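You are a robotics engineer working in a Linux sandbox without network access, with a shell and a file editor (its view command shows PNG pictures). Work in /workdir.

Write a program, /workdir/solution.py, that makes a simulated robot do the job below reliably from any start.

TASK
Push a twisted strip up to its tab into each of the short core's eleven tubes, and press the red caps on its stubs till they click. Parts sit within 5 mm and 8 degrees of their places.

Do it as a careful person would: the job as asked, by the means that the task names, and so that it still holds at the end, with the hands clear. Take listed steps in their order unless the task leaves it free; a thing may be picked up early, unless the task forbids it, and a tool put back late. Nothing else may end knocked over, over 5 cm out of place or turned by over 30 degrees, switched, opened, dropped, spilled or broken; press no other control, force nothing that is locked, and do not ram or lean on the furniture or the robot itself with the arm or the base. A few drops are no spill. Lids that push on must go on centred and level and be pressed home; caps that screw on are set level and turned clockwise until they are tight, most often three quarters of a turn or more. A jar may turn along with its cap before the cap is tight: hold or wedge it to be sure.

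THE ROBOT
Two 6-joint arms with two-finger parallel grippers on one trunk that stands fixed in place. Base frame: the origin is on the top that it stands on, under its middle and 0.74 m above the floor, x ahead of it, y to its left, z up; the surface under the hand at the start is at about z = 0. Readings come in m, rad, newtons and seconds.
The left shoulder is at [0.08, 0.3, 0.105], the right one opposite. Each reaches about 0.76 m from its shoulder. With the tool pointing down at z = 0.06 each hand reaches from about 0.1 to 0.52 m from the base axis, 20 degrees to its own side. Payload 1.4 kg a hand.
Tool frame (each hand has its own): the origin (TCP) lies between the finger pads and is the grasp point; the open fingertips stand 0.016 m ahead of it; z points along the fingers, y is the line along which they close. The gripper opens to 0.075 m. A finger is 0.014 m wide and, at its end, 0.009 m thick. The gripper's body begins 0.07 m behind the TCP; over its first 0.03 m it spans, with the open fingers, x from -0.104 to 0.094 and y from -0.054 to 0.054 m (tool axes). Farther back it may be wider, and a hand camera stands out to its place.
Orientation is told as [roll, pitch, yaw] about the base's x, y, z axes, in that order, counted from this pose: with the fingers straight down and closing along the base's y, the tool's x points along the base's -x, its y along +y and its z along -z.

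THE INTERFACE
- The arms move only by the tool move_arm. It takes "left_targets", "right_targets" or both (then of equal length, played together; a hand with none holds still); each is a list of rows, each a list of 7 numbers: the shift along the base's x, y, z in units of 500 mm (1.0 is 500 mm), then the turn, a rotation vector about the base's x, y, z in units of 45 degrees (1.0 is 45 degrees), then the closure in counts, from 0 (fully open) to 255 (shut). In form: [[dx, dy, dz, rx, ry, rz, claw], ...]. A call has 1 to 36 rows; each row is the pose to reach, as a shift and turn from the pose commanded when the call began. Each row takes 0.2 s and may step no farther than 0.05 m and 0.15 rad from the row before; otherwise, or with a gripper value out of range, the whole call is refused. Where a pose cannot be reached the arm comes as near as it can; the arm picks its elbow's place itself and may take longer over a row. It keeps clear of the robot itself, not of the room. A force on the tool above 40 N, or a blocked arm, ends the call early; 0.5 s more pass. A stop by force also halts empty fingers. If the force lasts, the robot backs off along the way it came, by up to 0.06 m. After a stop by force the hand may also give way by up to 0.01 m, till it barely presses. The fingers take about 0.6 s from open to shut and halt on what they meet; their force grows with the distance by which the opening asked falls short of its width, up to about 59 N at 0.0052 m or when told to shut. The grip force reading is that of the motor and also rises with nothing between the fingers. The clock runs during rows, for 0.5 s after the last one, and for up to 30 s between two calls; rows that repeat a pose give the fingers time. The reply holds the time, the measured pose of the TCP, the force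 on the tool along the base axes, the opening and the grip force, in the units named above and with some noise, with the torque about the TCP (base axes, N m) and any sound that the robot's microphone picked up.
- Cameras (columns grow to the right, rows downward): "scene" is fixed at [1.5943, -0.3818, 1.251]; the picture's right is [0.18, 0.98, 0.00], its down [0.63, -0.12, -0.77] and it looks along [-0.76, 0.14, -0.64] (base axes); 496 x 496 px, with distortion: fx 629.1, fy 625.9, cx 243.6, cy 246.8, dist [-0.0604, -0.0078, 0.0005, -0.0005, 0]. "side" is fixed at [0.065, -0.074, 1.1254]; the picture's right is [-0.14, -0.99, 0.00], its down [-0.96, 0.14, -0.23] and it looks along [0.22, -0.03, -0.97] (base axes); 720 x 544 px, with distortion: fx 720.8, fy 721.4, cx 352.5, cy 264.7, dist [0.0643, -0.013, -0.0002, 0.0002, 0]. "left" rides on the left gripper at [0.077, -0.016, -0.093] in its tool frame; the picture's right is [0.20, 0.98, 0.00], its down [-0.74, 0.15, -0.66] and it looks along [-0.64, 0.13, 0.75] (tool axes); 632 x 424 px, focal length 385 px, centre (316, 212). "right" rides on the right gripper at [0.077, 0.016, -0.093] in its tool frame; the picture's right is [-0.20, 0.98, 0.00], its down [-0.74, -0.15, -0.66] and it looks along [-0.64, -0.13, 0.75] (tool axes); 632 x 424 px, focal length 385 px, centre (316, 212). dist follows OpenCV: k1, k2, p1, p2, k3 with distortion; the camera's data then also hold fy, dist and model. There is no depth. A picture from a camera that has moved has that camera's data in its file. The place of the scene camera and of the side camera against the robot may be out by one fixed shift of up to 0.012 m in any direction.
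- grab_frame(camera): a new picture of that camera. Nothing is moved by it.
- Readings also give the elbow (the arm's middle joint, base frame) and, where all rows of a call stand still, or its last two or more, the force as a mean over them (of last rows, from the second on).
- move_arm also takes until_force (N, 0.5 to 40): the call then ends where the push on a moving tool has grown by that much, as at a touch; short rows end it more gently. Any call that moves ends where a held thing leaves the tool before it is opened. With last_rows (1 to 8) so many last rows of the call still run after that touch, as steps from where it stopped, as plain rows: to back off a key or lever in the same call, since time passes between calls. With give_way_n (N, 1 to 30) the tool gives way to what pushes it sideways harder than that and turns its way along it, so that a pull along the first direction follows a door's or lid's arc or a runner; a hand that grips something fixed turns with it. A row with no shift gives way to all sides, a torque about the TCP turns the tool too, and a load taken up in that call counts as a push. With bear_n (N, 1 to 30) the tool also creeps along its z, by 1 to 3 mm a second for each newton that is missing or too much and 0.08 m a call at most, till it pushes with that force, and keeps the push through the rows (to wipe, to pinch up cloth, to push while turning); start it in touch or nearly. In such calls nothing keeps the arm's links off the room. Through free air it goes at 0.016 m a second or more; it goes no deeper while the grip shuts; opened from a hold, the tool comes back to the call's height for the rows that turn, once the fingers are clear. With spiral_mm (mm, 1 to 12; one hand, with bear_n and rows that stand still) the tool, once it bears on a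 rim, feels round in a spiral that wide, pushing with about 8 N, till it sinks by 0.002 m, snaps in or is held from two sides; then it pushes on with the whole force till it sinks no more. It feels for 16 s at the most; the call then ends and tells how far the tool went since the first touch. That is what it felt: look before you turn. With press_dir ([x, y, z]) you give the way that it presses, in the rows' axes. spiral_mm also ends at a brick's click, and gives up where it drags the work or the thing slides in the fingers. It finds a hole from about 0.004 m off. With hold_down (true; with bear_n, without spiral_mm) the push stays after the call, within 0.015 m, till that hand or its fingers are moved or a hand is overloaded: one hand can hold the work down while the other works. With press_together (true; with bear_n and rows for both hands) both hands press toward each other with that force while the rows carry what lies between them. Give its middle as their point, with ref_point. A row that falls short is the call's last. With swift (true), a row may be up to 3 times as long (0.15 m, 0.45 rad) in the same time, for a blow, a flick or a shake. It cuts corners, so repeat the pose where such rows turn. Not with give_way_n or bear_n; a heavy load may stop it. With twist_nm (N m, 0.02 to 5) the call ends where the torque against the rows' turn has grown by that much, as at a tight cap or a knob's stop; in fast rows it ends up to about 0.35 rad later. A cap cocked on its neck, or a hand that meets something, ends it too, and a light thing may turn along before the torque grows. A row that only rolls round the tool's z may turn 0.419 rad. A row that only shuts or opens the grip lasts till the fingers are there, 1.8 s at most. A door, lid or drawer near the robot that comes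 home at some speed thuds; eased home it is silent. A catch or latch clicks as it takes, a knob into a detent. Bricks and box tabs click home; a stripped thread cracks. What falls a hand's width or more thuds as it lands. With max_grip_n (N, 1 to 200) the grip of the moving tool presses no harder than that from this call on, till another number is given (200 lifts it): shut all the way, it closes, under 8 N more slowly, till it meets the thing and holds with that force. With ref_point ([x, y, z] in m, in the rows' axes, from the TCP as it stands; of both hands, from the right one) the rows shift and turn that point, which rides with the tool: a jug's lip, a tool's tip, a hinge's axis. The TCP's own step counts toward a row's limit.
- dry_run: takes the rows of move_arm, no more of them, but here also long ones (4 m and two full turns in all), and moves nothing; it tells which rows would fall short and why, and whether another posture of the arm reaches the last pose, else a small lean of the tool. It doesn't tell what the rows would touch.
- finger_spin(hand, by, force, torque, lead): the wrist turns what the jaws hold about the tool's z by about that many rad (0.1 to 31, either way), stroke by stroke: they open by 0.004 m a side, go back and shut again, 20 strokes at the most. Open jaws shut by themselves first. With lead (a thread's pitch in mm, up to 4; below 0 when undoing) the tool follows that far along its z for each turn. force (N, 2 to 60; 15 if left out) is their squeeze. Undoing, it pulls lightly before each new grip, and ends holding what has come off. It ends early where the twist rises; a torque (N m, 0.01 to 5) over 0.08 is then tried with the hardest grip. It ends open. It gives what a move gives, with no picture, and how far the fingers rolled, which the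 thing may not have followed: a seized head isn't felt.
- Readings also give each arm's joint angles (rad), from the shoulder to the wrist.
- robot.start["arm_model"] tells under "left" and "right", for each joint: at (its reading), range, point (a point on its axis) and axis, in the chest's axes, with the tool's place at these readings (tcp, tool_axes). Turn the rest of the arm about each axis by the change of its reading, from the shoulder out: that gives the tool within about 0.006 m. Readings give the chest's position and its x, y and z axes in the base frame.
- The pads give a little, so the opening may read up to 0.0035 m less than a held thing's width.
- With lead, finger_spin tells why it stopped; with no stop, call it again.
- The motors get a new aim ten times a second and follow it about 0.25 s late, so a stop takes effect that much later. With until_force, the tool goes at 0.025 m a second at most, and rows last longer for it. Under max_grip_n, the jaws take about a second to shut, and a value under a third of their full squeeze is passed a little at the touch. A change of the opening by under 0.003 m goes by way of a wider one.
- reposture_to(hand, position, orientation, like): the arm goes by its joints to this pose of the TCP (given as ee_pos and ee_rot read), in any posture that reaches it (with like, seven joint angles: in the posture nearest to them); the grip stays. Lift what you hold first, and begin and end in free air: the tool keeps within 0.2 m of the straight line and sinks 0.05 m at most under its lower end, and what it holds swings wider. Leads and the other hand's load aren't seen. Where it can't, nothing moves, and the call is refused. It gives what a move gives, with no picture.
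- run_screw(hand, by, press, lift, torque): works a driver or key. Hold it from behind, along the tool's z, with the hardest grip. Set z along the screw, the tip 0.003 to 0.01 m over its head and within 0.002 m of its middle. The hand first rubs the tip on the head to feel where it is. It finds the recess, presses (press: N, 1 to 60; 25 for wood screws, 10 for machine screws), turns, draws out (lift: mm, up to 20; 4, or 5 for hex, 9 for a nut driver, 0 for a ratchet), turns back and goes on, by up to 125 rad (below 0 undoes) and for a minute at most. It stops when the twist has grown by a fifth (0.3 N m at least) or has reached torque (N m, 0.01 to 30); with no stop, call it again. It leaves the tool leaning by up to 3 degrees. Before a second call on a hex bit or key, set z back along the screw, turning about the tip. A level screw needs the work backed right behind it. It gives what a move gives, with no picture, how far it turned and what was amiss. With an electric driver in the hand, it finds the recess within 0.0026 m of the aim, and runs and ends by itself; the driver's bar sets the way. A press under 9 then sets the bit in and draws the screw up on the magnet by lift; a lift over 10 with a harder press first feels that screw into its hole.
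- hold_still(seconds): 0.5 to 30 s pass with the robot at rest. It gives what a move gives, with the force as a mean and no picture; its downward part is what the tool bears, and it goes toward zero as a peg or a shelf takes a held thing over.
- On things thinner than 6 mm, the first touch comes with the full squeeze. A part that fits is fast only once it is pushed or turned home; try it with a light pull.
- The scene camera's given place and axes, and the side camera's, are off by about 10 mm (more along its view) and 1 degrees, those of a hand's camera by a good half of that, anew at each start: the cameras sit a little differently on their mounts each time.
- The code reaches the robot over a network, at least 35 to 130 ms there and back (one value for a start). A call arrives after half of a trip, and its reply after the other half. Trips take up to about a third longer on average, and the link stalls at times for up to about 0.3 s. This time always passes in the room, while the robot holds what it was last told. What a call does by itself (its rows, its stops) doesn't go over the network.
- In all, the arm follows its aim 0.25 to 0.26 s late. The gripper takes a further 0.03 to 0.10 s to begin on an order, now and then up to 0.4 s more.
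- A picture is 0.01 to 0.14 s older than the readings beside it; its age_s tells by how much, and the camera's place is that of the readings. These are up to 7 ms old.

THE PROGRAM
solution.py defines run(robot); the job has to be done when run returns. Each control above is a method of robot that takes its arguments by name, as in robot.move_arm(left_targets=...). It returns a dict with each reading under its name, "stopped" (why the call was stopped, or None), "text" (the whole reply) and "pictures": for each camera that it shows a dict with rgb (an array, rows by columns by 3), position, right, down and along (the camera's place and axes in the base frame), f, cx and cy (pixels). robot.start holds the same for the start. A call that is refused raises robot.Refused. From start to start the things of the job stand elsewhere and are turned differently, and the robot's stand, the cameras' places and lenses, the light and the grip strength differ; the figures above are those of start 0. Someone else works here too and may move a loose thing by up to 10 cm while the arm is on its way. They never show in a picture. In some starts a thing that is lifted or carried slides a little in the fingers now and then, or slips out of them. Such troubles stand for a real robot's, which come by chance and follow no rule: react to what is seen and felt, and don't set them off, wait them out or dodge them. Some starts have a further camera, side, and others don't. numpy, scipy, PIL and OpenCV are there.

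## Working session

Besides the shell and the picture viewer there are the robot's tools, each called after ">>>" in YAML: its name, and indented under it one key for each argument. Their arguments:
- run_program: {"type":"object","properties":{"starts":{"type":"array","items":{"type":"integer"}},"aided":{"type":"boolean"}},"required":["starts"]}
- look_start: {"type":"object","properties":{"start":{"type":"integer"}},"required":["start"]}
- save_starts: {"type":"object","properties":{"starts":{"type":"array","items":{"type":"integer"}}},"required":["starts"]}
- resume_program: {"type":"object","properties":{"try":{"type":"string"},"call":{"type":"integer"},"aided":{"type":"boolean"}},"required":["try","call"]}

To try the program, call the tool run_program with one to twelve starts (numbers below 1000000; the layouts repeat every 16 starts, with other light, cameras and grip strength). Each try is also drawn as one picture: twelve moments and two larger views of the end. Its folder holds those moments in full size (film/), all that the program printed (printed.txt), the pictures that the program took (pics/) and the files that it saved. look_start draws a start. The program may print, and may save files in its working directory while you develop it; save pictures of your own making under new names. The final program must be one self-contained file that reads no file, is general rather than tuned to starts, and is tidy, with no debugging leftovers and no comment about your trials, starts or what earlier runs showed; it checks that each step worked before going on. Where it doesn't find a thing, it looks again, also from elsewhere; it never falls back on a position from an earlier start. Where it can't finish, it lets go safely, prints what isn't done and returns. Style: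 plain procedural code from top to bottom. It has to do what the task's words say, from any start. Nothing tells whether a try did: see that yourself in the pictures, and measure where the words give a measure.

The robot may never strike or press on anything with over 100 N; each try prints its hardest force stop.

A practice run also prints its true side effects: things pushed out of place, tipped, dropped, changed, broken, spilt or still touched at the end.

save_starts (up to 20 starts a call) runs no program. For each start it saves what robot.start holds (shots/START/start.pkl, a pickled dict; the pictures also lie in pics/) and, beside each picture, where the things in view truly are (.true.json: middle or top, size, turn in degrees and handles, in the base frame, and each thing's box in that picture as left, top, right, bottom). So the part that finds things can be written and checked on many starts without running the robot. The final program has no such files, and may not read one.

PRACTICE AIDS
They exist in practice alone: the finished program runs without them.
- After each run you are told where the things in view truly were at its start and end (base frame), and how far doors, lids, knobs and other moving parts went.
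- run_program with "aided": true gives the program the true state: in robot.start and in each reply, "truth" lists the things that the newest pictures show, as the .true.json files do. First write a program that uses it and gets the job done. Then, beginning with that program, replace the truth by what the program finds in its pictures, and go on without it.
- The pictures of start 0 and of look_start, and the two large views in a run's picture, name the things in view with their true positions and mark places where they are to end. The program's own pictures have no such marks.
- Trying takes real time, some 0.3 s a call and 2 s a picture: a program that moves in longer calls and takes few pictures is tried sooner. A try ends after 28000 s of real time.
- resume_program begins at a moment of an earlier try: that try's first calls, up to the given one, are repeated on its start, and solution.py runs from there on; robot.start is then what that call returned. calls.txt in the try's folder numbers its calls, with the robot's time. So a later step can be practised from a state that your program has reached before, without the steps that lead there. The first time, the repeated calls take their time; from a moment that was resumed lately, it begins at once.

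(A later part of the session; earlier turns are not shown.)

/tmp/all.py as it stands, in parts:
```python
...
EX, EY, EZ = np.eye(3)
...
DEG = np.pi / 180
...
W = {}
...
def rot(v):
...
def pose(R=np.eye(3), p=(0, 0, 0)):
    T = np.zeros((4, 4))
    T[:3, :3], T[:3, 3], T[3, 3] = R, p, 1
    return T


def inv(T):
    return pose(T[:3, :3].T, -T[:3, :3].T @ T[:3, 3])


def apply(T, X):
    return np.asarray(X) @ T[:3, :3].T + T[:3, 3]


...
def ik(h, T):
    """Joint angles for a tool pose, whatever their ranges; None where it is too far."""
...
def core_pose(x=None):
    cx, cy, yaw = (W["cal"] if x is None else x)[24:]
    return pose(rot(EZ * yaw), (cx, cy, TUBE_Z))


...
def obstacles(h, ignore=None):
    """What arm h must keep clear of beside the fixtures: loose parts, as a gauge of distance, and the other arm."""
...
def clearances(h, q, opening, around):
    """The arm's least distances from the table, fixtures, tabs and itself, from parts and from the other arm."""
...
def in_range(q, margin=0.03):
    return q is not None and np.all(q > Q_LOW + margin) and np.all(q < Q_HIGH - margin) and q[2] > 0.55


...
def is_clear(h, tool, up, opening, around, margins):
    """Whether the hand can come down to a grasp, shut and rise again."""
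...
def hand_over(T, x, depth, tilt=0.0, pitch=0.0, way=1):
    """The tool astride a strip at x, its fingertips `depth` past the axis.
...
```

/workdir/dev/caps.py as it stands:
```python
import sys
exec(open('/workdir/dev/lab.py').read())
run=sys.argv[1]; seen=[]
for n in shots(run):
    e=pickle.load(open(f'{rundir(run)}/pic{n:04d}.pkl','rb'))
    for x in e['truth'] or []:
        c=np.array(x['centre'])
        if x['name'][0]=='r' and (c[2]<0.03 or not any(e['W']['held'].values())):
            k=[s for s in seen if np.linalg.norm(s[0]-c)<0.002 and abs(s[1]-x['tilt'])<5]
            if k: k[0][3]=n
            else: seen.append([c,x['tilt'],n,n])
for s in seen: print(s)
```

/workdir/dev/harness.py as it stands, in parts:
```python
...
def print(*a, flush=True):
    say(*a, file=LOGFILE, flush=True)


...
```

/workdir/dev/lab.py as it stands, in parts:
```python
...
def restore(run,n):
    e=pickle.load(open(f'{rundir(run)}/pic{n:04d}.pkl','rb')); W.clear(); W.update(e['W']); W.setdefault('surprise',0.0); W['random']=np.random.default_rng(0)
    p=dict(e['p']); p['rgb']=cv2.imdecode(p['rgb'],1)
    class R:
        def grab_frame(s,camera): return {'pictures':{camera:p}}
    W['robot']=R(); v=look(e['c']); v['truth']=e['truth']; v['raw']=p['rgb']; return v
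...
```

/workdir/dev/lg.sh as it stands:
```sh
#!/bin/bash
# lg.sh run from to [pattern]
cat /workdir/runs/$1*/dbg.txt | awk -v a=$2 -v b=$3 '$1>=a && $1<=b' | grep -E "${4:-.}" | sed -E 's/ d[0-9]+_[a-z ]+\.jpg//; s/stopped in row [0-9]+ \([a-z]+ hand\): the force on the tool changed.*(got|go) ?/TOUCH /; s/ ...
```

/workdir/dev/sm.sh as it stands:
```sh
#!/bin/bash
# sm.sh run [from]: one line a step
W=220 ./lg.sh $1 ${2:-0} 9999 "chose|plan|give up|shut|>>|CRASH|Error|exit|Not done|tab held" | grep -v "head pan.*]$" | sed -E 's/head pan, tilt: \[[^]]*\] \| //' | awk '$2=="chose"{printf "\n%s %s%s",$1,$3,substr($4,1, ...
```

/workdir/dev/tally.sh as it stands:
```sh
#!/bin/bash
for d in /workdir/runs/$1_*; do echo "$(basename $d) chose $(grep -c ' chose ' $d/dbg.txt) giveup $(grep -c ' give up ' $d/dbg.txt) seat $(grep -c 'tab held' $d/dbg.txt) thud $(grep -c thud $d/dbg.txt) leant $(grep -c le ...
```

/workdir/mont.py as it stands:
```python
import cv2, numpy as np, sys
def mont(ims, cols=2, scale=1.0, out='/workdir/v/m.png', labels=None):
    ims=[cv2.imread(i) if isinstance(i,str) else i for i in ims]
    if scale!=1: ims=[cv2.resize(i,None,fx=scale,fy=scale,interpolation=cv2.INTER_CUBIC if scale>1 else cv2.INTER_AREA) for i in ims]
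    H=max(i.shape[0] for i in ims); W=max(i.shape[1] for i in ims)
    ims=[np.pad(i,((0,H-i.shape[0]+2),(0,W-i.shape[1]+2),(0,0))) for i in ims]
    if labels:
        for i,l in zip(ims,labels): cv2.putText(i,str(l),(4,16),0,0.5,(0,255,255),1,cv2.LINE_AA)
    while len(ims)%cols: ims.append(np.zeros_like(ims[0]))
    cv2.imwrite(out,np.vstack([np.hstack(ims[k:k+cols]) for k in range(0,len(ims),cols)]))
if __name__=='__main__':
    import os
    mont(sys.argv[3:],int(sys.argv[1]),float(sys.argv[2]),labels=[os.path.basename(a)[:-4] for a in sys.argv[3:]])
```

>>> run_program:
  starts: [192,194,198,203,206,205,195,202,197,200,193,199]
  aided: true

```text
start 192: the program ran to its end; ended at 1031 s after 653 calls; force stops 0; side effects: none; picture: runs/048_start192/film.png
truly, at the start (base frame, m): tabbed strip middle [0.434, 0.103, 0.024], turned 20.0 degrees; tabbed strip middle [0.198, 0.213, 0.009], turned 90.0 degrees; tabbed strip middle [0.321, 0.34, 0.009], turned 169.0 degrees; tabbed strip middle [0.306, -0.035, 0.009], turned -60.0 degrees; tabbed strip middle [0.158, 0.006, 0.009], turned 35.0 degrees; tabbed strip middle [0.264, 0.254, 0.017], turned 81.0 degrees; tabbed strip middle [0.381, -0.324, 0.03], turned 10.0 degrees; tabbed strip middle [0.349, -0.541, 0.01], turned -138.0 degrees; tabbed strip middle [0.359, -0.39, 0.03], turned 0.0 degrees; tabbed strip middle [0.359, -0.423, 0.03], turned 0.0 degrees; tabbed strip middle [0.212, -0.332, 0.01], turned 53.0 degrees; red dust cap middle [0.166, -0.22, 0.01], turned 118.0 degrees; red dust cap middle [0.166, -0.064, 0.01], turned 99.0 degrees; leaflet middle [0.633, -0.108, 0.133], turned -90.0 degrees
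truly, at the end (base frame, m): tabbed strip middle [0.409, 0.006, 0.043], turned 0.0 degrees; tabbed strip middle [0.408, -0.049, 0.043], turned 0.0 degrees; tabbed strip middle [0.408, 0.035, 0.043], turned 0.0 degrees; tabbed strip middle [0.409, -0.246, 0.043], turned 0.0 degrees; tabbed strip middle [0.409, -0.105, 0.043], turned 1.0 degrees; tabbed strip middle [0.409, -0.076, 0.043], turned -1.0 degrees; tabbed strip middle [0.409, -0.134, 0.043], turned 0.0 degrees; tabbed strip middle [0.409, -0.218, 0.043], turned 0.0 degrees; tabbed strip middle [0.409, -0.162, 0.043], turned 0.0 degrees; tabbed strip middle [0.409, -0.189, 0.043], turned 0.0 degrees; tabbed strip middle [0.407, -0.021, 0.043], turned 0.0 degrees; red dust cap middle [0.415, -0.24, 0.081], turned 132.0 degrees; red dust cap middle [0.415, 0.03, 0.081], turned 88.0 degrees

start 194: the program ran to its end; ended at 1332 s after 817 calls; force stops 0; side effects: none; picture: runs/048_start194/film.png
truly, at the start (base frame, m): tabbed strip middle [0.407, 0.327, 0.03], turned -4.0 degrees; tabbed strip middle [0.366, 0.401, 0.009], turned 165.0 degrees; tabbed strip middle [0.265, -0.053, 0.009], turned -147.0 degrees; tabbed strip middle [0.359, 0.228, 0.03], turned 0.0 degrees; tabbed strip middle [0.221, 0.14, 0.009], turned 99.0 degrees; tabbed strip middle [0.359, 0.162, 0.03], turned 0.0 degrees; tabbed strip middle [0.359, -0.274, 0.03], turned 0.0 degrees; tabbed strip middle [0.359, -0.307, 0.03], turned 0.0 degrees; tabbed strip middle [0.405, -0.493, 0.009], turned 54.0 degrees; tabbed strip middle [0.215, -0.236, 0.009], turned -116.0 degrees; tabbed strip middle [0.302, -0.177, 0.01], turned 101.0 degrees; red dust cap middle [0.197, 0.104, 0.01], turned -86.0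 degrees; red dust cap middle [0.281, -0.212, 0.01], turned 73.0 degrees; leaflet middle [0.635, -0.072, 0.133], turned -91.0 degrees
truly, at the end (base frame, m): tabbed strip middle [0.409, 0.001, 0.043], turned 0.0 degrees; tabbed strip middle [0.409, 0.029, 0.043], turned 0.0 degrees; tabbed strip middle [0.409, 0.058, 0.043], turned 0.0 degrees; tabbed strip middle [0.408, -0.027, 0.043], turned 0.0 degrees; tabbed strip middle [0.409, -0.139, 0.043], turned 1.0 degrees; tabbed strip middle [0.409, -0.055, 0.043], turned 0.0 degrees; tabbed strip middle [0.409, -0.168, 0.043], turned 0.0 degrees; tabbed strip middle [0.409, -0.112, 0.043], turned 0.0 degrees; tabbed strip middle [0.409, -0.195, 0.043], turned 1.0 degrees; tabbed strip middle [0.409, -0.083, 0.043], turned 0.0 degrees; tabbed strip middle [0.409, 0.084, 0.043], turned 0.0 degrees; red dust cap middle [0.415, 0.08, 0.081], turned -55.0 degrees; red dust cap middle [0.415, -0.19, 0.081], turned 67.0 degrees

start 198: the program ran to its end; ended at 1824 s after 1458 calls; force stops 0; side effects: none; picture: runs/048_start198/film.png
truly, at the start (base frame, m): tabbed strip middle [0.37, 0.295, 0.013], turned -104.0 degrees; tabbed strip middle [0.359, 0.194, 0.03], turned 0.0 degrees; tabbed strip middle [0.303, 0.316, 0.009], turned 117.0 degrees; tabbed strip middle [0.359, 0.128, 0.03], turned 0.0 degrees; tabbed strip middle [0.231, 0.015, 0.009], turned -46.0 degrees; tabbed strip middle [0.323, 0.024, 0.015], turned 85.0 degrees; tabbed strip middle [0.289, -0.105, 0.009], turned 178.0 degrees; tabbed strip middle [0.359, -0.407, 0.03], turned 0.0 degrees; tabbed strip middle [0.293, -0.598, 0.009], turned -146.0 degrees; tabbed strip middle [0.359, -0.473, 0.03], turned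 0.0 degrees; tabbed strip middle [0.275, -0.283, 0.01], turned -129.0 degrees; red dust cap middle [0.198, -0.155, 0.01], turned -161.0 degrees; red dust cap middle [0.228, -0.416, 0.01], turned -140.0 degrees; leaflet middle [0.627, -0.171, 0.133], turned -92.0 degrees
truly, at the end (base frame, m): tabbed strip middle [0.407, -0.127, 0.043], turned 1.0 degrees; tabbed strip middle [0.409, -0.1, 0.043], turned 0.0 degrees; tabbed strip middle [0.407, -0.071, 0.043], turned 0.0 degrees; tabbed strip middle [0.409, -0.155, 0.043], turned 1.0 degrees; tabbed strip middle [0.409, -0.211, 0.043], turned 1.0 degrees; tabbed strip middle [0.407, -0.015, 0.043], turned 0.0 degrees; tabbed strip middle [0.408, -0.043, 0.043], turned 0.0 degrees; tabbed strip middle [0.409, -0.239, 0.043], turned 0.0 degrees; tabbed strip middle [0.409, -0.267, 0.043], turned 0.0 degrees; tabbed strip middle [0.409, -0.295, 0.043], turned 0.0 degrees; tabbed strip middle [0.409, -0.183, 0.043], turned 0.0 degrees; red dust cap middle [0.415, -0.29, 0.081], turned 169.0 degrees; red dust cap middle [0.415, -0.02, 0.081], turned -157.0 degrees; leaflet middle [0.627, -0.171, 0.133], turned -92.0 degrees

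start 203: the program ran to its end; ended at 1208 s after 747 calls; force stops 0; side effects: none; picture: runs/048_start203/film.png
truly, at the start (base frame, m): tabbed strip middle [0.359, 0.227, 0.03], turned 0.0 degrees; tabbed strip middle [0.359, 0.194, 0.03], turned 0.0 degrees; tabbed strip middle [0.285, 0.324, 0.009], turned 33.0 degrees; tabbed strip middle [0.302, -0.111, 0.009], turned 81.0 degrees; tabbed strip middle [0.359, 0.095, 0.03], turned 0.0 degrees; tabbed strip middle [0.249, 0.08, 0.009], turned -88.0 degrees; tabbed strip middle [0.359, -0.374, 0.03], turned 0.0 degrees; tabbed strip middle [0.244, -0.174, 0.009], turned -125.0 degrees; tabbed strip middle [0.359, -0.44, 0.03], turned 0.0 degrees; tabbed strip middle [0.296, -0.608, 0.009], turned 147.0 degrees; tabbed strip middle [0.216, -0.419, 0.01], turned -114.0 degrees; red dust cap middle [0.254, -0.057, 0.01], turned -163.0 degrees; red dust cap middle [0.277, -0.258, 0.01], turned -137.0 degrees; leaflet middle [0.634, -0.073, 0.133], turned -90.0 degrees
truly, at the end (base frame, m): tabbed strip middle [0.408, -0.043, 0.043], turned 0.0 degrees; tabbed strip middle [0.409, -0.071, 0.043], turned 0.0 degrees; tabbed strip middle [0.409, -0.127, 0.043], turned 1.0 degrees; tabbed strip middle [0.409, -0.239, 0.043], turned 0.0 degrees; tabbed strip middle [0.409, -0.015, 0.043], turned -1.0 degrees; tabbed strip middle [0.409, -0.1, 0.043], turned 0.0 degrees; tabbed strip middle [0.409, -0.267, 0.043], turned 1.0 degrees; tabbed strip middle [0.409, -0.155, 0.043], turned 1.0 degrees; tabbed strip middle [0.409, -0.295, 0.043], turned 0.0 degrees; tabbed strip middle [0.408, -0.183, 0.043], turned 0.0 degrees; tabbed strip middle [0.409, -0.211, 0.043], turned 0.0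 degrees; red dust cap middle [0.415, -0.02, 0.081], turned 168.0 degrees; red dust cap middle [0.415, -0.29, 0.081], turned -136.0 degrees

start 206: the program ran to its end; ended at 1101 s after 681 calls; force stops 0; side effects: none; picture: runs/048_start206/film.png
truly, at the start (base frame, m): tabbed strip middle [0.359, 0.377, 0.03], turned 0.0 degrees; tabbed strip middle [0.359, 0.344, 0.03], turned 0.0 degrees; tabbed strip middle [0.295, 0.472, 0.009], turned 81.0 degrees; tabbed strip middle [0.359, 0.278, 0.03], turned 0.0 degrees; tabbed strip middle [0.217, 0.075, 0.009], turned -118.0 degrees; tabbed strip middle [0.248, 0.301, 0.009], turned -91.0 degrees; tabbed strip middle [0.177, -0.194, 0.009], turned -154.0 degrees; tabbed strip middle [0.413, -0.399, 0.009], turned 13.0 degrees; tabbed strip middle [0.303, -0.082, 0.01], turned 42.0 degrees; tabbed strip middle [0.359, -0.323, 0.03], turned 0.0 degrees; tabbed strip middle [0.359, -0.356, 0.03], turned 0.0 degrees; red dust cap middle [0.287, -0.048, 0.01], turned -115.0 degrees; red dust cap middle [0.301, 0.007, 0.01], turned -5.0 degrees; leaflet middle [0.636, -0.007, 0.133], turned -90.0 degrees
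truly, at the end (base frame, m): tabbed strip middle [0.409, 0.107, 0.043], turned 0.0 degrees; tabbed strip middle [0.409, 0.078, 0.043], turned 0.0 degrees; tabbed strip middle [0.408, -0.145, 0.043], turned 0.0 degrees; tabbed strip middle [0.409, 0.051, 0.043], turned 0.0 degrees; tabbed strip middle [0.409, 0.022, 0.043], turned 0.0 degrees; tabbed strip middle [0.409, -0.117, 0.043], turned 0.0 degrees; tabbed strip middle [0.409, -0.088, 0.043], turned 0.0 degrees; tabbed strip middle [0.408, -0.061, 0.043], turned 0.0 degrees; tabbed strip middle [0.409, 0.135, 0.043], turned 0.0 degrees; tabbed strip middle [0.409, -0.005, 0.043], turned 0.0 degrees; tabbed strip middle [0.409, -0.033, 0.043], turned 0.0 degrees; red dust cap middle [0.415, -0.14, 0.081], turned -131.0 degrees; red dust cap middle [0.415, 0.13, 0.081], turned 9.0 degrees

start 205: the program ran to its end; ended at 1560 s after 1010 calls; force stops 0; side effects: none; picture: runs/048_start205/film.png
truly, at the start (base frame, m): tabbed strip middle [0.355, 0.282, 0.009], turned -1.0 degrees; tabbed strip middle [0.368, 0.306, 0.009], turned 173.0 degrees; tabbed strip middle [0.359, 0.161, 0.03], turned 0.0 degrees; tabbed strip middle [0.194, 0.002, 0.009], turned -6.0 degrees; tabbed strip middle [0.359, 0.095, 0.03], turned 0.0 degrees; tabbed strip middle [0.359, 0.062, 0.03], turned 0.0 degrees; tabbed strip middle [0.242, -0.391, 0.009], turned -90.0 degrees; tabbed strip middle [0.228, -0.137, 0.009], turned 130.0 degrees; tabbed strip middle [0.268, -0.292, 0.009], turned -161.0 degrees; tabbed strip middle [0.359, -0.415, 0.018], turned -94.0 degrees; tabbed strip middle [0.393, -0.585, 0.01], turned -164.0 degrees; red dust cap middle [0.179, 0.03, 0.01], turned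 28.0 degrees; red dust cap middle [0.332, -0.141, 0.01], turned -130.0 degrees; leaflet middle [0.627, -0.177, 0.133], turned -92.0 degrees
truly, at the end (base frame, m): tabbed strip middle [0.409, -0.072, 0.043], turned 0.0 degrees; tabbed strip middle [0.409, -0.016, 0.043], turned 0.0 degrees; tabbed strip middle [0.406, -0.099, 0.043], turned 0.0 degrees; tabbed strip middle [0.409, -0.127, 0.043], turned 0.0 degrees; tabbed strip middle [0.409, -0.211, 0.043], turned 0.0 degrees; tabbed strip middle [0.409, -0.239, 0.043], turned 0.0 degrees; tabbed strip middle [0.409, -0.294, 0.043], turned 0.0 degrees; tabbed strip middle [0.409, -0.266, 0.043], turned 0.0 degrees; tabbed strip middle [0.409, -0.184, 0.043], turned 0.0 degrees; tabbed strip middle [0.409, -0.043, 0.043], turned 0.0 degrees; tabbed strip middle [0.409, -0.155, 0.043], turned 0.0 degrees; red dust cap middle [0.415, -0.02, 0.081], turned 57.0 degrees; red dust cap middle [0.415, -0.29, 0.081], turned -91.0 degrees; leaflet middle [0.627, -0.177, 0.133], turned -92.0 degrees

start 195: the program ran to its end; ended at 2023 s after 1272 calls; force stops 1, the hardest at 46 N; side effects: none; picture: runs/048_start195/film.png
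truly, at the start (base frame, m): tabbed strip middle [0.282, 0.034, 0.009], turned 175.0 degrees; tabbed strip middle [0.257, 0.003, 0.009], turned -18.0 degrees; tabbed strip middle [0.285, 0.257, 0.027], turned -24.0 degrees; tabbed strip middle [0.344, 0.415, 0.009], turned -33.0 degrees; tabbed strip middle [0.191, 0.168, 0.009], turned -149.0 degrees; tabbed strip middle [0.359, 0.162, 0.03], turned 0.0 degrees; tabbed strip middle [0.359, -0.274, 0.03], turned 0.0 degrees; tabbed strip middle [0.207, -0.321, 0.013], turned 146.0 degrees; tabbed strip middle [0.221, -0.136, 0.01], turned -63.0 degrees; tabbed strip middle [0.322, -0.163, 0.009], turned 91.0 degrees; tabbed strip middle [0.325, -0.483, 0.01], turned -9.0 degrees; red dust cap middle [0.339, -0.087, 0.01], turned -2.0 degrees; red dust cap middle [0.293, -0.222, 0.01], turned 101.0 degrees; leaflet middle [0.632, -0.05, 0.133], turned -89.0 degrees
truly, at the end (base frame, m): tabbed strip middle [0.409, -0.027, 0.043], turned 1.0 degrees; tabbed strip middle [0.409, 0.057, 0.043], turned 1.0 degrees; tabbed strip middle [0.409, 0.084, 0.043], turned 0.0 degrees; tabbed strip middle [0.409, -0.056, 0.043], turned 0.0 degrees; tabbed strip middle [0.409, 0.029, 0.043], turned 0.0 degrees; tabbed strip middle [0.409, -0.084, 0.043], turned 0.0 degrees; tabbed strip middle [0.409, -0.196, 0.043], turned 0.0 degrees; tabbed strip middle [0.409, 0.002, 0.043], turned 0.0 degrees; tabbed strip middle [0.409, -0.167, 0.043], turned 1.0 degrees; tabbed strip middle [0.408, -0.111, 0.043], turned 0.0 degrees; tabbed strip middle [0.409, -0.14, 0.043], turned 0.0 degrees; red dust cap middle [0.415, 0.08, 0.081], turned -109.0 degrees; red dust cap middle [0.293, -0.221, 0.012], turned 93.0 degrees

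start 202: the program ran to its end; ended at 1396 s after 800 calls; force stops 0; side effects: none; picture: runs/048_start202/film.png
truly, at the start (base frame, m): tabbed strip middle [0.206, 0.36, 0.009], turned -103.0 degrees; tabbed strip middle [0.353, 0.342, 0.009], turned -1.0 degrees; tabbed strip middle [0.162, 0.148, 0.009], turned 86.0 degrees; tabbed strip middle [0.365, 0.214, 0.026], turned 178.0 degrees; tabbed strip middle [0.309, 0.145, 0.03], turned 0.0 degrees; tabbed strip middle [0.309, 0.112, 0.03], turned 0.0 degrees; tabbed strip middle [0.145, -0.037, 0.009], turned 152.0 degrees; tabbed strip middle [0.204, -0.111, 0.009], turned 167.0 degrees; tabbed strip middle [0.267, -0.031, 0.01], turned 104.0 degrees; tabbed strip middle [0.236, -0.237, 0.01], turned 44.0 degrees; tabbed strip middle [0.303, -0.541, 0.01], turned -163.0 degrees; red dust cap middle [0.158, -0.08, 0.01], turned 65.0 degrees; red dust cap middle [0.251, -0.158, 0.01], turned 162.0 degrees; leaflet middle [0.586, -0.112, 0.133], turned -90.0 degrees
truly, at the end (base frame, m): tabbed strip middle [0.358, -0.021, 0.043], turned 1.0 degrees; tabbed strip middle [0.359, -0.077, 0.043], turned 0.0 degrees; tabbed strip middle [0.359, -0.161, 0.043], turned 0.0 degrees; tabbed strip middle [0.359, 0.035, 0.043], turned 0.0 degrees; tabbed strip middle [0.359, 0.008, 0.043], turned 0.0 degrees; tabbed strip middle [0.357, -0.189, 0.043], turned 0.0 degrees; tabbed strip middle [0.359, -0.216, 0.043], turned 0.0 degrees; tabbed strip middle [0.359, -0.105, 0.043], turned 0.0 degrees; tabbed strip middle [0.359, -0.133, 0.043], turned 0.0 degrees; tabbed strip middle [0.357, -0.244, 0.043], turned 0.0 degrees; tabbed strip middle [0.357, -0.049, 0.043], turned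 0.0 degrees; red dust cap middle [0.365, 0.03, 0.081], turned 40.0 degrees; red dust cap middle [0.365, -0.24, 0.081], turned 168.0 degrees; leaflet middle [0.586, -0.112, 0.133], turned -90.0 degrees

start 197: the program ran to its end; ended at 1427 s after 914 calls; force stops 0; side effects: none; picture: runs/048_start197/film.png
truly, at the start (base frame, m): tabbed strip middle [0.309, 0.477, 0.03], turned 0.0 degrees; tabbed strip middle [0.182, 0.242, 0.009], turned -100.0 degrees; tabbed strip middle [0.309, 0.411, 0.03], turned 0.0 degrees; tabbed strip middle [0.186, 0.412, 0.009], turned 90.0 degrees; tabbed strip middle [0.228, 0.544, 0.009], turned 6.0 degrees; tabbed strip middle [0.292, 0.054, 0.009], turned -95.0 degrees; tabbed strip middle [0.162, 0.034, 0.009], turned -32.0 degrees; tabbed strip middle [0.173, -0.091, 0.01], turned -160.0 degrees; tabbed strip middle [0.201, -0.136, 0.019], turned -13.0 degrees; tabbed strip middle [0.307, -0.347, 0.01], turned 45.0 degrees; tabbed strip middle [0.309, -0.256, 0.03], turned 0.0 degrees; red dust cap middle [0.167, 0.055, 0.01], turned 141.0 degrees; red dust cap middle [0.287, 0.182, 0.01], turned -26.0 degrees; leaflet middle [0.579, 0.076, 0.133], turned -91.0 degrees
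truly, at the end (base frame, m): tabbed strip middle [0.359, 0.235, 0.043], turned 0.0 degrees; tabbed strip middle [0.359, 0.011, 0.043], turned -1.0 degrees; tabbed strip middle [0.359, 0.124, 0.043], turned -1.0 degrees; tabbed strip middle [0.358, -0.017, 0.043], turned 0.0 degrees; tabbed strip middle [0.359, 0.151, 0.043], turned 0.0 degrees; tabbed strip middle [0.359, 0.18, 0.043], turned 0.0 degrees; tabbed strip middle [0.358, -0.045, 0.043], turned -1.0 degrees; tabbed strip middle [0.359, 0.208, 0.043], turned 0.0 degrees; tabbed strip middle [0.359, 0.095, 0.043], turned -1.0 degrees; tabbed strip middle [0.357, 0.039, 0.043], turned 0.0 degrees; tabbed strip middle [0.359, 0.067, 0.043], turned 0.0 degrees; red dust cap middle [0.365, -0.04, 0.081], turned -158.0 degrees; red dust cap middle [0.365, 0.23, 0.081], turned 1.0 degrees; leaflet middle [0.579, 0.076, 0.133], turned -91.0 degrees

start 200: the program ran to its end; ended at 1382 s after 853 calls; force stops 0; side effects: none; picture: runs/048_start200/film.png
truly, at the start (base frame, m): tabbed strip middle [0.279, 0.099, 0.015], turned -100.0 degrees; tabbed strip middle [0.309, 0.244, 0.03], turned 0.0 degrees; tabbed strip middle [0.309, 0.211, 0.03], turned 0.0 degrees; tabbed strip middle [0.127, 0.029, 0.009], turned 95.0 degrees; tabbed strip middle [0.259, -0.065, 0.009], turned -117.0 degrees; tabbed strip middle [0.304, 0.323, 0.009], turned 169.0 degrees; tabbed strip middle [0.198, -0.434, 0.01], turned -90.0 degrees; tabbed strip middle [0.226, -0.226, 0.01], turned 32.0 degrees; tabbed strip middle [0.309, -0.39, 0.03], turned 0.0 degrees; tabbed strip middle [0.309, -0.423, 0.03], turned 0.0 degrees; tabbed strip middle [0.344, -0.528, 0.01], turned -178.0 degrees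; red dust cap middle [0.171, 0.199, 0.01], turned -179.0 degrees; red dust cap middle [0.24, -0.053, 0.01], turned -10.0 degrees; leaflet middle [0.576, -0.121, 0.133], turned -92.0 degrees
truly, at the end (base frame, m): tabbed strip middle [0.359, 0.034, 0.043], turned 0.0 degrees; tabbed strip middle [0.359, -0.076, 0.043], turned 0.0 degrees; tabbed strip middle [0.359, 0.007, 0.043], turned 0.0 degrees; tabbed strip middle [0.359, -0.217, 0.043], turned 0.0 degrees; tabbed strip middle [0.356, -0.105, 0.043], turned 1.0 degrees; tabbed strip middle [0.359, -0.022, 0.043], turned 0.0 degrees; tabbed strip middle [0.359, -0.19, 0.043], turned 0.0 degrees; tabbed strip middle [0.359, -0.246, 0.043], turned 0.0 degrees; tabbed strip middle [0.359, -0.133, 0.043], turned 0.0 degrees; tabbed strip middle [0.359, -0.161, 0.043], turned 1.0 degrees; tabbed strip middle [0.359, -0.049, 0.043], turned 1.0 degrees; red dust cap middle [0.365, 0.03, 0.081], turned 161.0 degrees; red dust cap middle [0.365, -0.24, 0.081], turned -41.0 degrees; leaflet middle [0.576, -0.121, 0.133], turned -92.0 degrees

start 193: the program ran to its end; ended at 1340 s after 885 calls; force stops 0; side effects: none; picture: runs/048_start193/film.png
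truly, at the start (base frame, m): tabbed strip middle [0.324, 0.162, 0.029], turned 119.0 degrees; tabbed strip middle [0.276, 0.272, 0.024], turned 25.0 degrees; tabbed strip middle [0.332, 0.363, 0.009], turned 12.0 degrees; tabbed strip middle [0.345, -0.107, 0.009], turned -84.0 degrees; tabbed strip middle [0.238, 0.045, 0.009], turned 20.0 degrees; tabbed strip middle [0.22, -0.066, 0.01], turned 12.0 degrees; tabbed strip middle [0.211, -0.21, 0.01], turned 141.0 degrees; tabbed strip middle [0.359, -0.357, 0.03], turned 0.0 degrees; tabbed strip middle [0.359, -0.39, 0.03], turned 0.0 degrees; tabbed strip middle [0.363, -0.518, 0.011], turned 113.0 degrees; tabbed strip middle [0.205, -0.342, 0.01], turned 42.0 degrees; red dust cap middle [0.448, 0.174, 0.01], turned -25.0 degrees; red dust cap middle [0.234, -0.117, 0.01], turned 1.0 degrees; leaflet middle [0.633, -0.081, 0.133], turned -91.0 degrees
truly, at the end (base frame, m): tabbed strip middle [0.407, -0.021, 0.043], turned 1.0 degrees; tabbed strip middle [0.409, 0.006, 0.043], turned 0.0 degrees; tabbed strip middle [0.408, -0.077, 0.043], turned 0.0 degrees; tabbed strip middle [0.409, 0.035, 0.043], turned 0.0 degrees; tabbed strip middle [0.409, -0.133, 0.043], turned 1.0 degrees; tabbed strip middle [0.409, -0.049, 0.043], turned 0.0 degrees; tabbed strip middle [0.409, -0.245, 0.043], turned 0.0 degrees; tabbed strip middle [0.409, -0.189, 0.043], turned 0.0 degrees; tabbed strip middle [0.409, -0.217, 0.043], turned 0.0 degrees; tabbed strip middle [0.409, -0.106, 0.043], turned 0.0 degrees; tabbed strip middle [0.409, -0.161, 0.043], turned 1.0 degrees; red dust cap middle [0.415, -0.24, 0.081], turned -57.0 degrees; red dust cap middle [0.415, 0.03, 0.081], turned 7.0 degrees

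start 199: the program ran to its end; ended at 1560 s after 915 calls; force stops 0; side effects: none; picture: runs/048_start199/film.png
truly, at the start (base frame, m): tabbed strip middle [0.194, 0.126, 0.009], turned 91.0 degrees; tabbed strip middle [0.325, 0.272, 0.012], turned -51.0 degrees; tabbed strip middle [0.359, 0.161, 0.03], turned 0.0 degrees; tabbed strip middle [0.347, 0.008, 0.015], turned 89.0 degrees; tabbed strip middle [0.255, -0.155, 0.009], turned -155.0 degrees; tabbed strip middle [0.238, -0.017, 0.009], turned 97.0 degrees; tabbed strip middle [0.191, -0.378, 0.009], turned -3.0 degrees; tabbed strip middle [0.359, -0.407, 0.03], turned 0.0 degrees; tabbed strip middle [0.253, -0.255, 0.01], turned 3.0 degrees; tabbed strip middle [0.359, -0.473, 0.03], turned 0.0 degrees; tabbed strip middle [0.405, -0.565, 0.009], turned 46.0 degrees; red dust cap middle [0.133, -0.098, 0.01], turned 2.0 degrees; red dust cap middle [0.289, -0.303, 0.01], turned 29.0 degrees; leaflet middle [0.635, -0.147, 0.133], turned -90.0 degrees
truly, at the end (base frame, m): tabbed strip middle [0.408, -0.127, 0.043], turned 1.0 degrees; tabbed strip middle [0.409, -0.043, 0.043], turned 0.0 degrees; tabbed strip middle [0.408, -0.099, 0.043], turned 0.0 degrees; tabbed strip middle [0.409, -0.184, 0.043], turned 0.0 degrees; tabbed strip middle [0.409, -0.211, 0.043], turned 1.0 degrees; tabbed strip middle [0.409, -0.24, 0.043], turned 0.0 degrees; tabbed strip middle [0.408, -0.155, 0.043], turned 0.0 degrees; tabbed strip middle [0.409, -0.268, 0.043], turned 0.0 degrees; tabbed strip middle [0.409, -0.071, 0.043], turned 1.0 degrees; tabbed strip middle [0.409, -0.016, 0.043], turned 0.0 degrees; tabbed strip middle [0.409, -0.295, 0.043], turned 0.0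 degrees; red dust cap middle [0.415, -0.02, 0.081], turned -29.0 degrees; red dust cap middle [0.415, -0.29, 0.081], turned 30.0 degrees; leaflet middle [0.635, -0.147, 0.133], turned -90.0 degrees
```

```bash
cd /workdir/dev; ./tally.sh 048; python caps.py 048_start195; ./sm.sh 048_start195 | cut -c1-200; grep -E "fallen|turn | end " ../runs/048_start195/dbg.txt | cut -c1-220
```

```text
048_start192 chose 15 giveup 0 seat 16 thud 0 leant 0 
048_start193 chose 23 giveup 0 seat 20 thud 0 leant 0 
048_start194 chose 20 giveup 0 seat 14 thud 0 leant 0 
048_start195 chose 35 giveup 2 seat 20 thud 0 leant 0 Not done: the right stub has no cap. 
048_start197 chose 22 giveup 1 seat 18 thud 0 leant 0 
048_start198 chose 31 giveup 1 seat 16 thud 0 leant 0 
048_start199 chose 25 giveup 1 seat 19 thud 0 leant 0 
048_start200 chose 24 giveup 0 seat 16 thud 0 leant 0 
048_start202 chose 18 giveup 0 seat 23 thud 0 leant 0 
048_start203 chose 18 giveup 0 seat 18 thud 0 leant 0 
048_start205 chose 25 giveup 0 seat 20 thud 0 leant 0 
048_start206 chose 17 giveup 0 seat 19 thud 0 leant 0 
[array([ 0.339, -0.087,  0.01 ]), 0, 5, 172]
[array([ 0.293, -0.222,  0.01 ]), 0, 5, 191]
[array([ 0.189, -0.425,  0.01 ]), 0, 191, 1094]
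[array([ 0.293, -0.221,  0.012]), 90, 215, 1271]
[array([0.415, 0.08 , 0.081]), 0, 1120, 1271]

59 10l* (0.005,0,5,1,0.007,0.027,46) 0.0083
98 10l* (0.006,0,5,-1,0.007,0.027,47) 0.0081
122 10r* (-0.063,0,15,-1,0.007,0.014,1) 0.0009
153 10r* (-0.063,0,15,1,0.005,0.014,0) 0.0008
170 capN* (40,0,0.046,0.0)True 0.0228
189 10r* (-0.063,-24,15,1,0.001,0.023,-23) 0.0004 [210 TOUCH  ]
213 10r (-0.063,0,15,1,0.001,0.014,0) 0.0008 s s
259 9r (-0.063,8,5,1,0.001,0.029,38) 0.0013 s s
308 8r (-0.063,0,15,1,0.005,0.014,0) 0.0009 s
340 7r (-0.063,0,15,1,0.005,0.014,0) 0.0011 [364 TOUCH  ] s
385 6l (-0.063,0,15,1,0.001,0.014,0) 0.0007 s
425 5l (-0.063,24,5,1,0.001,0.023,22) 0.001 s
465 4l (-0.063,8,5,1,0.005,0.029,39) 0.001 s
502 3r* (-0.063,0,15,-1,0.007,0.016,-4) 0.0011
527 3l (-0.063,0,15,1,0.005,0.014,0) 0.0009 s
568 2l* (-0.063,0,15,-1,0.003,0.035,90) 0.0225
595 2r (-0.063,0,15,1,0.007,0.035,90) 0.0226 s s
645 1l* (0.05,40,15,1,0.007,0.027,69) 0.0078
684 1l* (-0.063,8,15,-1,0.005,0.029,38) 0.0009
706 1r (-0.063,0,25,1,0.005,0.014,0) 0.0011 s
746 0l* (-0.063,-8,15,1,0.005,0.035,82) 0.0223 [766 the held thing] 0.0163 [800 TOUCH  ] MISS MISS
866 0l* (-0.063,32,25,1,0.005,0.02,14) 0.0006 [880 the force on] GIVEUP@880 True [884 the held thing]
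910 0l* (-0.025,0,15,1,0.007,0.027,-89) 0.0086
929 0l (-0.063,8,15,1,0.003,0.035,-86) 0.0227 GIVEUP@944 True
962 0r*
964 0l (-0.063,0,25,1,0.005,0.014,-1) 0.0009 s s s s s
1083 cap0 NoneNone
1092 cap0 (30,30,0.046,0.0)False 0.0228 [1115 heard: snap ]
1120 cap1 NoneNone
1128 cap1 NoneNone
1136 cap1 NoneNone
1144 cap1 NoneNone
1152 cap1 NoneNone
1160 cap1 NoneNone
1168 cap1 NoneNone
Not done: the right stub has no cap.
1089 fallen 0.4865 1 0.04045 [0.295,-0.22,0.009] [0.998,0.059,-0.0] [([0.189, -0.425, 0.01], 0), ([0.293, -0.221, 0.012], 90)] d1089_fallen.jpg
1091 end 1 0.07109 [-1.2,0.4,-0.6,-0.1,-0.1,0.0] d1091_end.jpg
1126 fallen 0.3108 1 0.01974 [0.297,-0.22,0.011] [0.998,0.063,-0.006] [([0.415, 0.08, 0.081], 0), ([0.293, -0.221, 0.012], 90)] d1126_fallen.jpg
1128 end 1 0.06387 [-1.3,2.4,1.1,-0.0,-0.1,0.0] d1128_end.jpg
1134 fallen 0.473 1 0.06339 [0.296,-0.22,0.009] [0.998,0.058,-0.001] [([0.415, 0.08, 0.081], 0), ([0.293, -0.221, 0.012], 90)] d1134_fallen.jpg
1136 end 1 0.0624 [-0.705,0.065,-0.764,0.063,-0.034,-0.0] d1136_end.jpg
1142 fallen 0.2838 1 0.02477 [0.295,-0.22,0.01] [0.997,0.071,-0.001] [([0.415, 0.08, 0.081], 0), ([0.293, -0.221, 0.012], 90)] d1142_fallen.jpg
1144 end 1 0.05646 [-1.2,1.1,0.1,-0.9,-0.1,-0.0] d1144_end.jpg
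1150 fallen 0.2838 1 0.04652 [0.297,-0.22,0.009] [0.999,0.052,-0.0] [([0.415, 0.08, 0.081], 0), ([0.293, -0.221, 0.012], 90)] d1150_fallen.jpg
1152 end 1 0.05868 [-0.5,-0.4,-1.3,0.3,-0.0,0.0] d1152_end.jpg
1158 fallen 0.5541 1 0.06786 [0.297,-0.222,0.01] [0.999,0.054,-0.001] [([0.415, 0.08, 0.081], 0), ([0.293, -0.221, 0.012], 90)] d1158_fallen.jpg
1160 end 0.96 0.05737 [-0.7,1.7,-0.0,0.2,-0.0,-0.0] d1160_end.jpg
1166 fallen 0.473 0.9867 0.0322 [0.297,-0.22,0.01] [0.997,0.079,-0.007] [([0.415, 0.08, 0.081], 0), ([0.293, -0.221, 0.012], 90)] d1166_fallen.jpg
1168 end 1 0.06445 [-1.6,1.5,1.5,-1.5,-0.1,0.0] d1168_end.jpg
1174 fallen 0.3784 1 0.05037 [0.296,-0.22,0.009] [0.999,0.048,0.001] [([0.415, 0.08, 0.081], 0), ([0.293, -0.221, 0.012], 90)] d1174_fallen.jpg
1176 end 1 0.04909 [-0.472,0.642,-0.423,0.578,-0.017,-0.0] d1176_end.jpg
```

```bash
cd /workdir/dev; W=170 ./lg.sh 048_start195 186 216; cat > /tmp/t4.py <<'EOF'
exec(open('/workdir/dev/lab.py').read())
v=restore('048_start195',1128)
class R:
    def dry_run(s,**k): return {'text':''}
W['robot']=R()
cap=[c for c in W['caps']][0]; print(cap['T'][:3,3], apply(inv(core_pose()),cap['T'][:3,3]))
T=pose(rot(EZ*0.06)@rot(EY*90*DEG),cap['T'][:3,3]*(1,1,0)+0.012*EZ)
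h='right'; around=obstacles(h,cap)
for pitch in (-38,-30,-22,-10,0,5,15,25,34,38):
  for way in (1,-1):
    tool=hand_over(pose(rot(EZ*0.06),T[:3,3]),0,0.005,pitch=pitch*DEG,way=way); q=ik(h,tool)
    print(pitch,way,in_range(q,0.06),None if q is None else clearances(h,q,0.042,around)[:2]*1000, is_clear(h,tool,EZ,0.042,around,(0.001,0.001)))
EOF
python /tmp/t4.py; python /workdir/mont.py 2 0.6 ../runs/048_start195/d1126_fallen.jpg ../runs/048_start195/d1128_end.jpg ../runs/048_start195/d019*_close.jpg ../runs/048_start195/d021*_close.jpg
```

```text
186 down 2.486 [0.1,-3.2,0.0] [0.1, 5.2, 13.8] 
187 laid [0.192,-0.423,0.009] -96.34 0 0.0228 
189 sim 332.0 real 571 cpu 92
189 chose 10 right [0.327,-0.16,0.009] 91.74 -71.68 True 
191 close True 221.4 [0.33,-0.163,0.01] 98.23 -47.27
195 plan -0.001858 (-0.063, -24, 15, 1, 0.001, 0.023, -23) True 
202 down 2.95 [1.2,-1.1,0.5] [-8.0, -1.8, 18.1] 
203 at grasp [-1.2,-2.9,-5.1,0.2,-0.0,-0.2] 
204 shut 0.0004 55.8 True [-1.6,-7.6,-5.0,1.5,-0.2,-0.7] 
210   >> TOUCH 
210 down 5.027 [-0.691,0.027,0.0] [-0.2, -0.1, 10.1] 
211 laid [0.242,-0.177,0.01] 79.12 -6.997e-13 0.0004 
213 sim 367.3 real 613 cpu 99
213 chose 10 right [0.365,-0.274,0.03] -0.4435 2.866 False 
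215 close True 203.3 [0.363,-0.274,0.03] -0.1112 0.096
215 plan -0.001627 (-0.063, 0, 15, 1, 0.001, 0.014, 0) False 
[ 0.297 -0.222  0.009] [-0.067 -0.167 -0.035]
-38 1 False [  -49.855 15263.534] False
-38 -1 False [   -6.902 15436.863] False
-30 1 True [  -43.362 15261.319] False
-30 -1 False [   -2.263 15424.047] False
-22 1 True [  -38.881 15263.528] False
-22 -1 False [   -0.469 15413.134] False
-10 1 True [  -20.709 15275.027] False
-10 -1 False [   -1.732 15375.982] False
0 1 True [  -12.623 15291.781] False
0 -1 False [   -1.091 15344.94 ] False
5 1 True [   -6.394 15302.44 ] False
5 -1 False [   -1.046 15330.94 ] False
15 1 True [   -1.146 15327.915] False
15 -1 False [   -2.849 15306.592] False
25 1 True [   -0.473 15358.263] False
25 -1 False [  -12.969 15287.77 ] False
34 1 True [   -0.617 15380.908] False
34 -1 False [  -24.485 15276.054] False
38 1 True [   -0.782 15390.336] False
38 -1 False [  -24.714 15272.521] False
```

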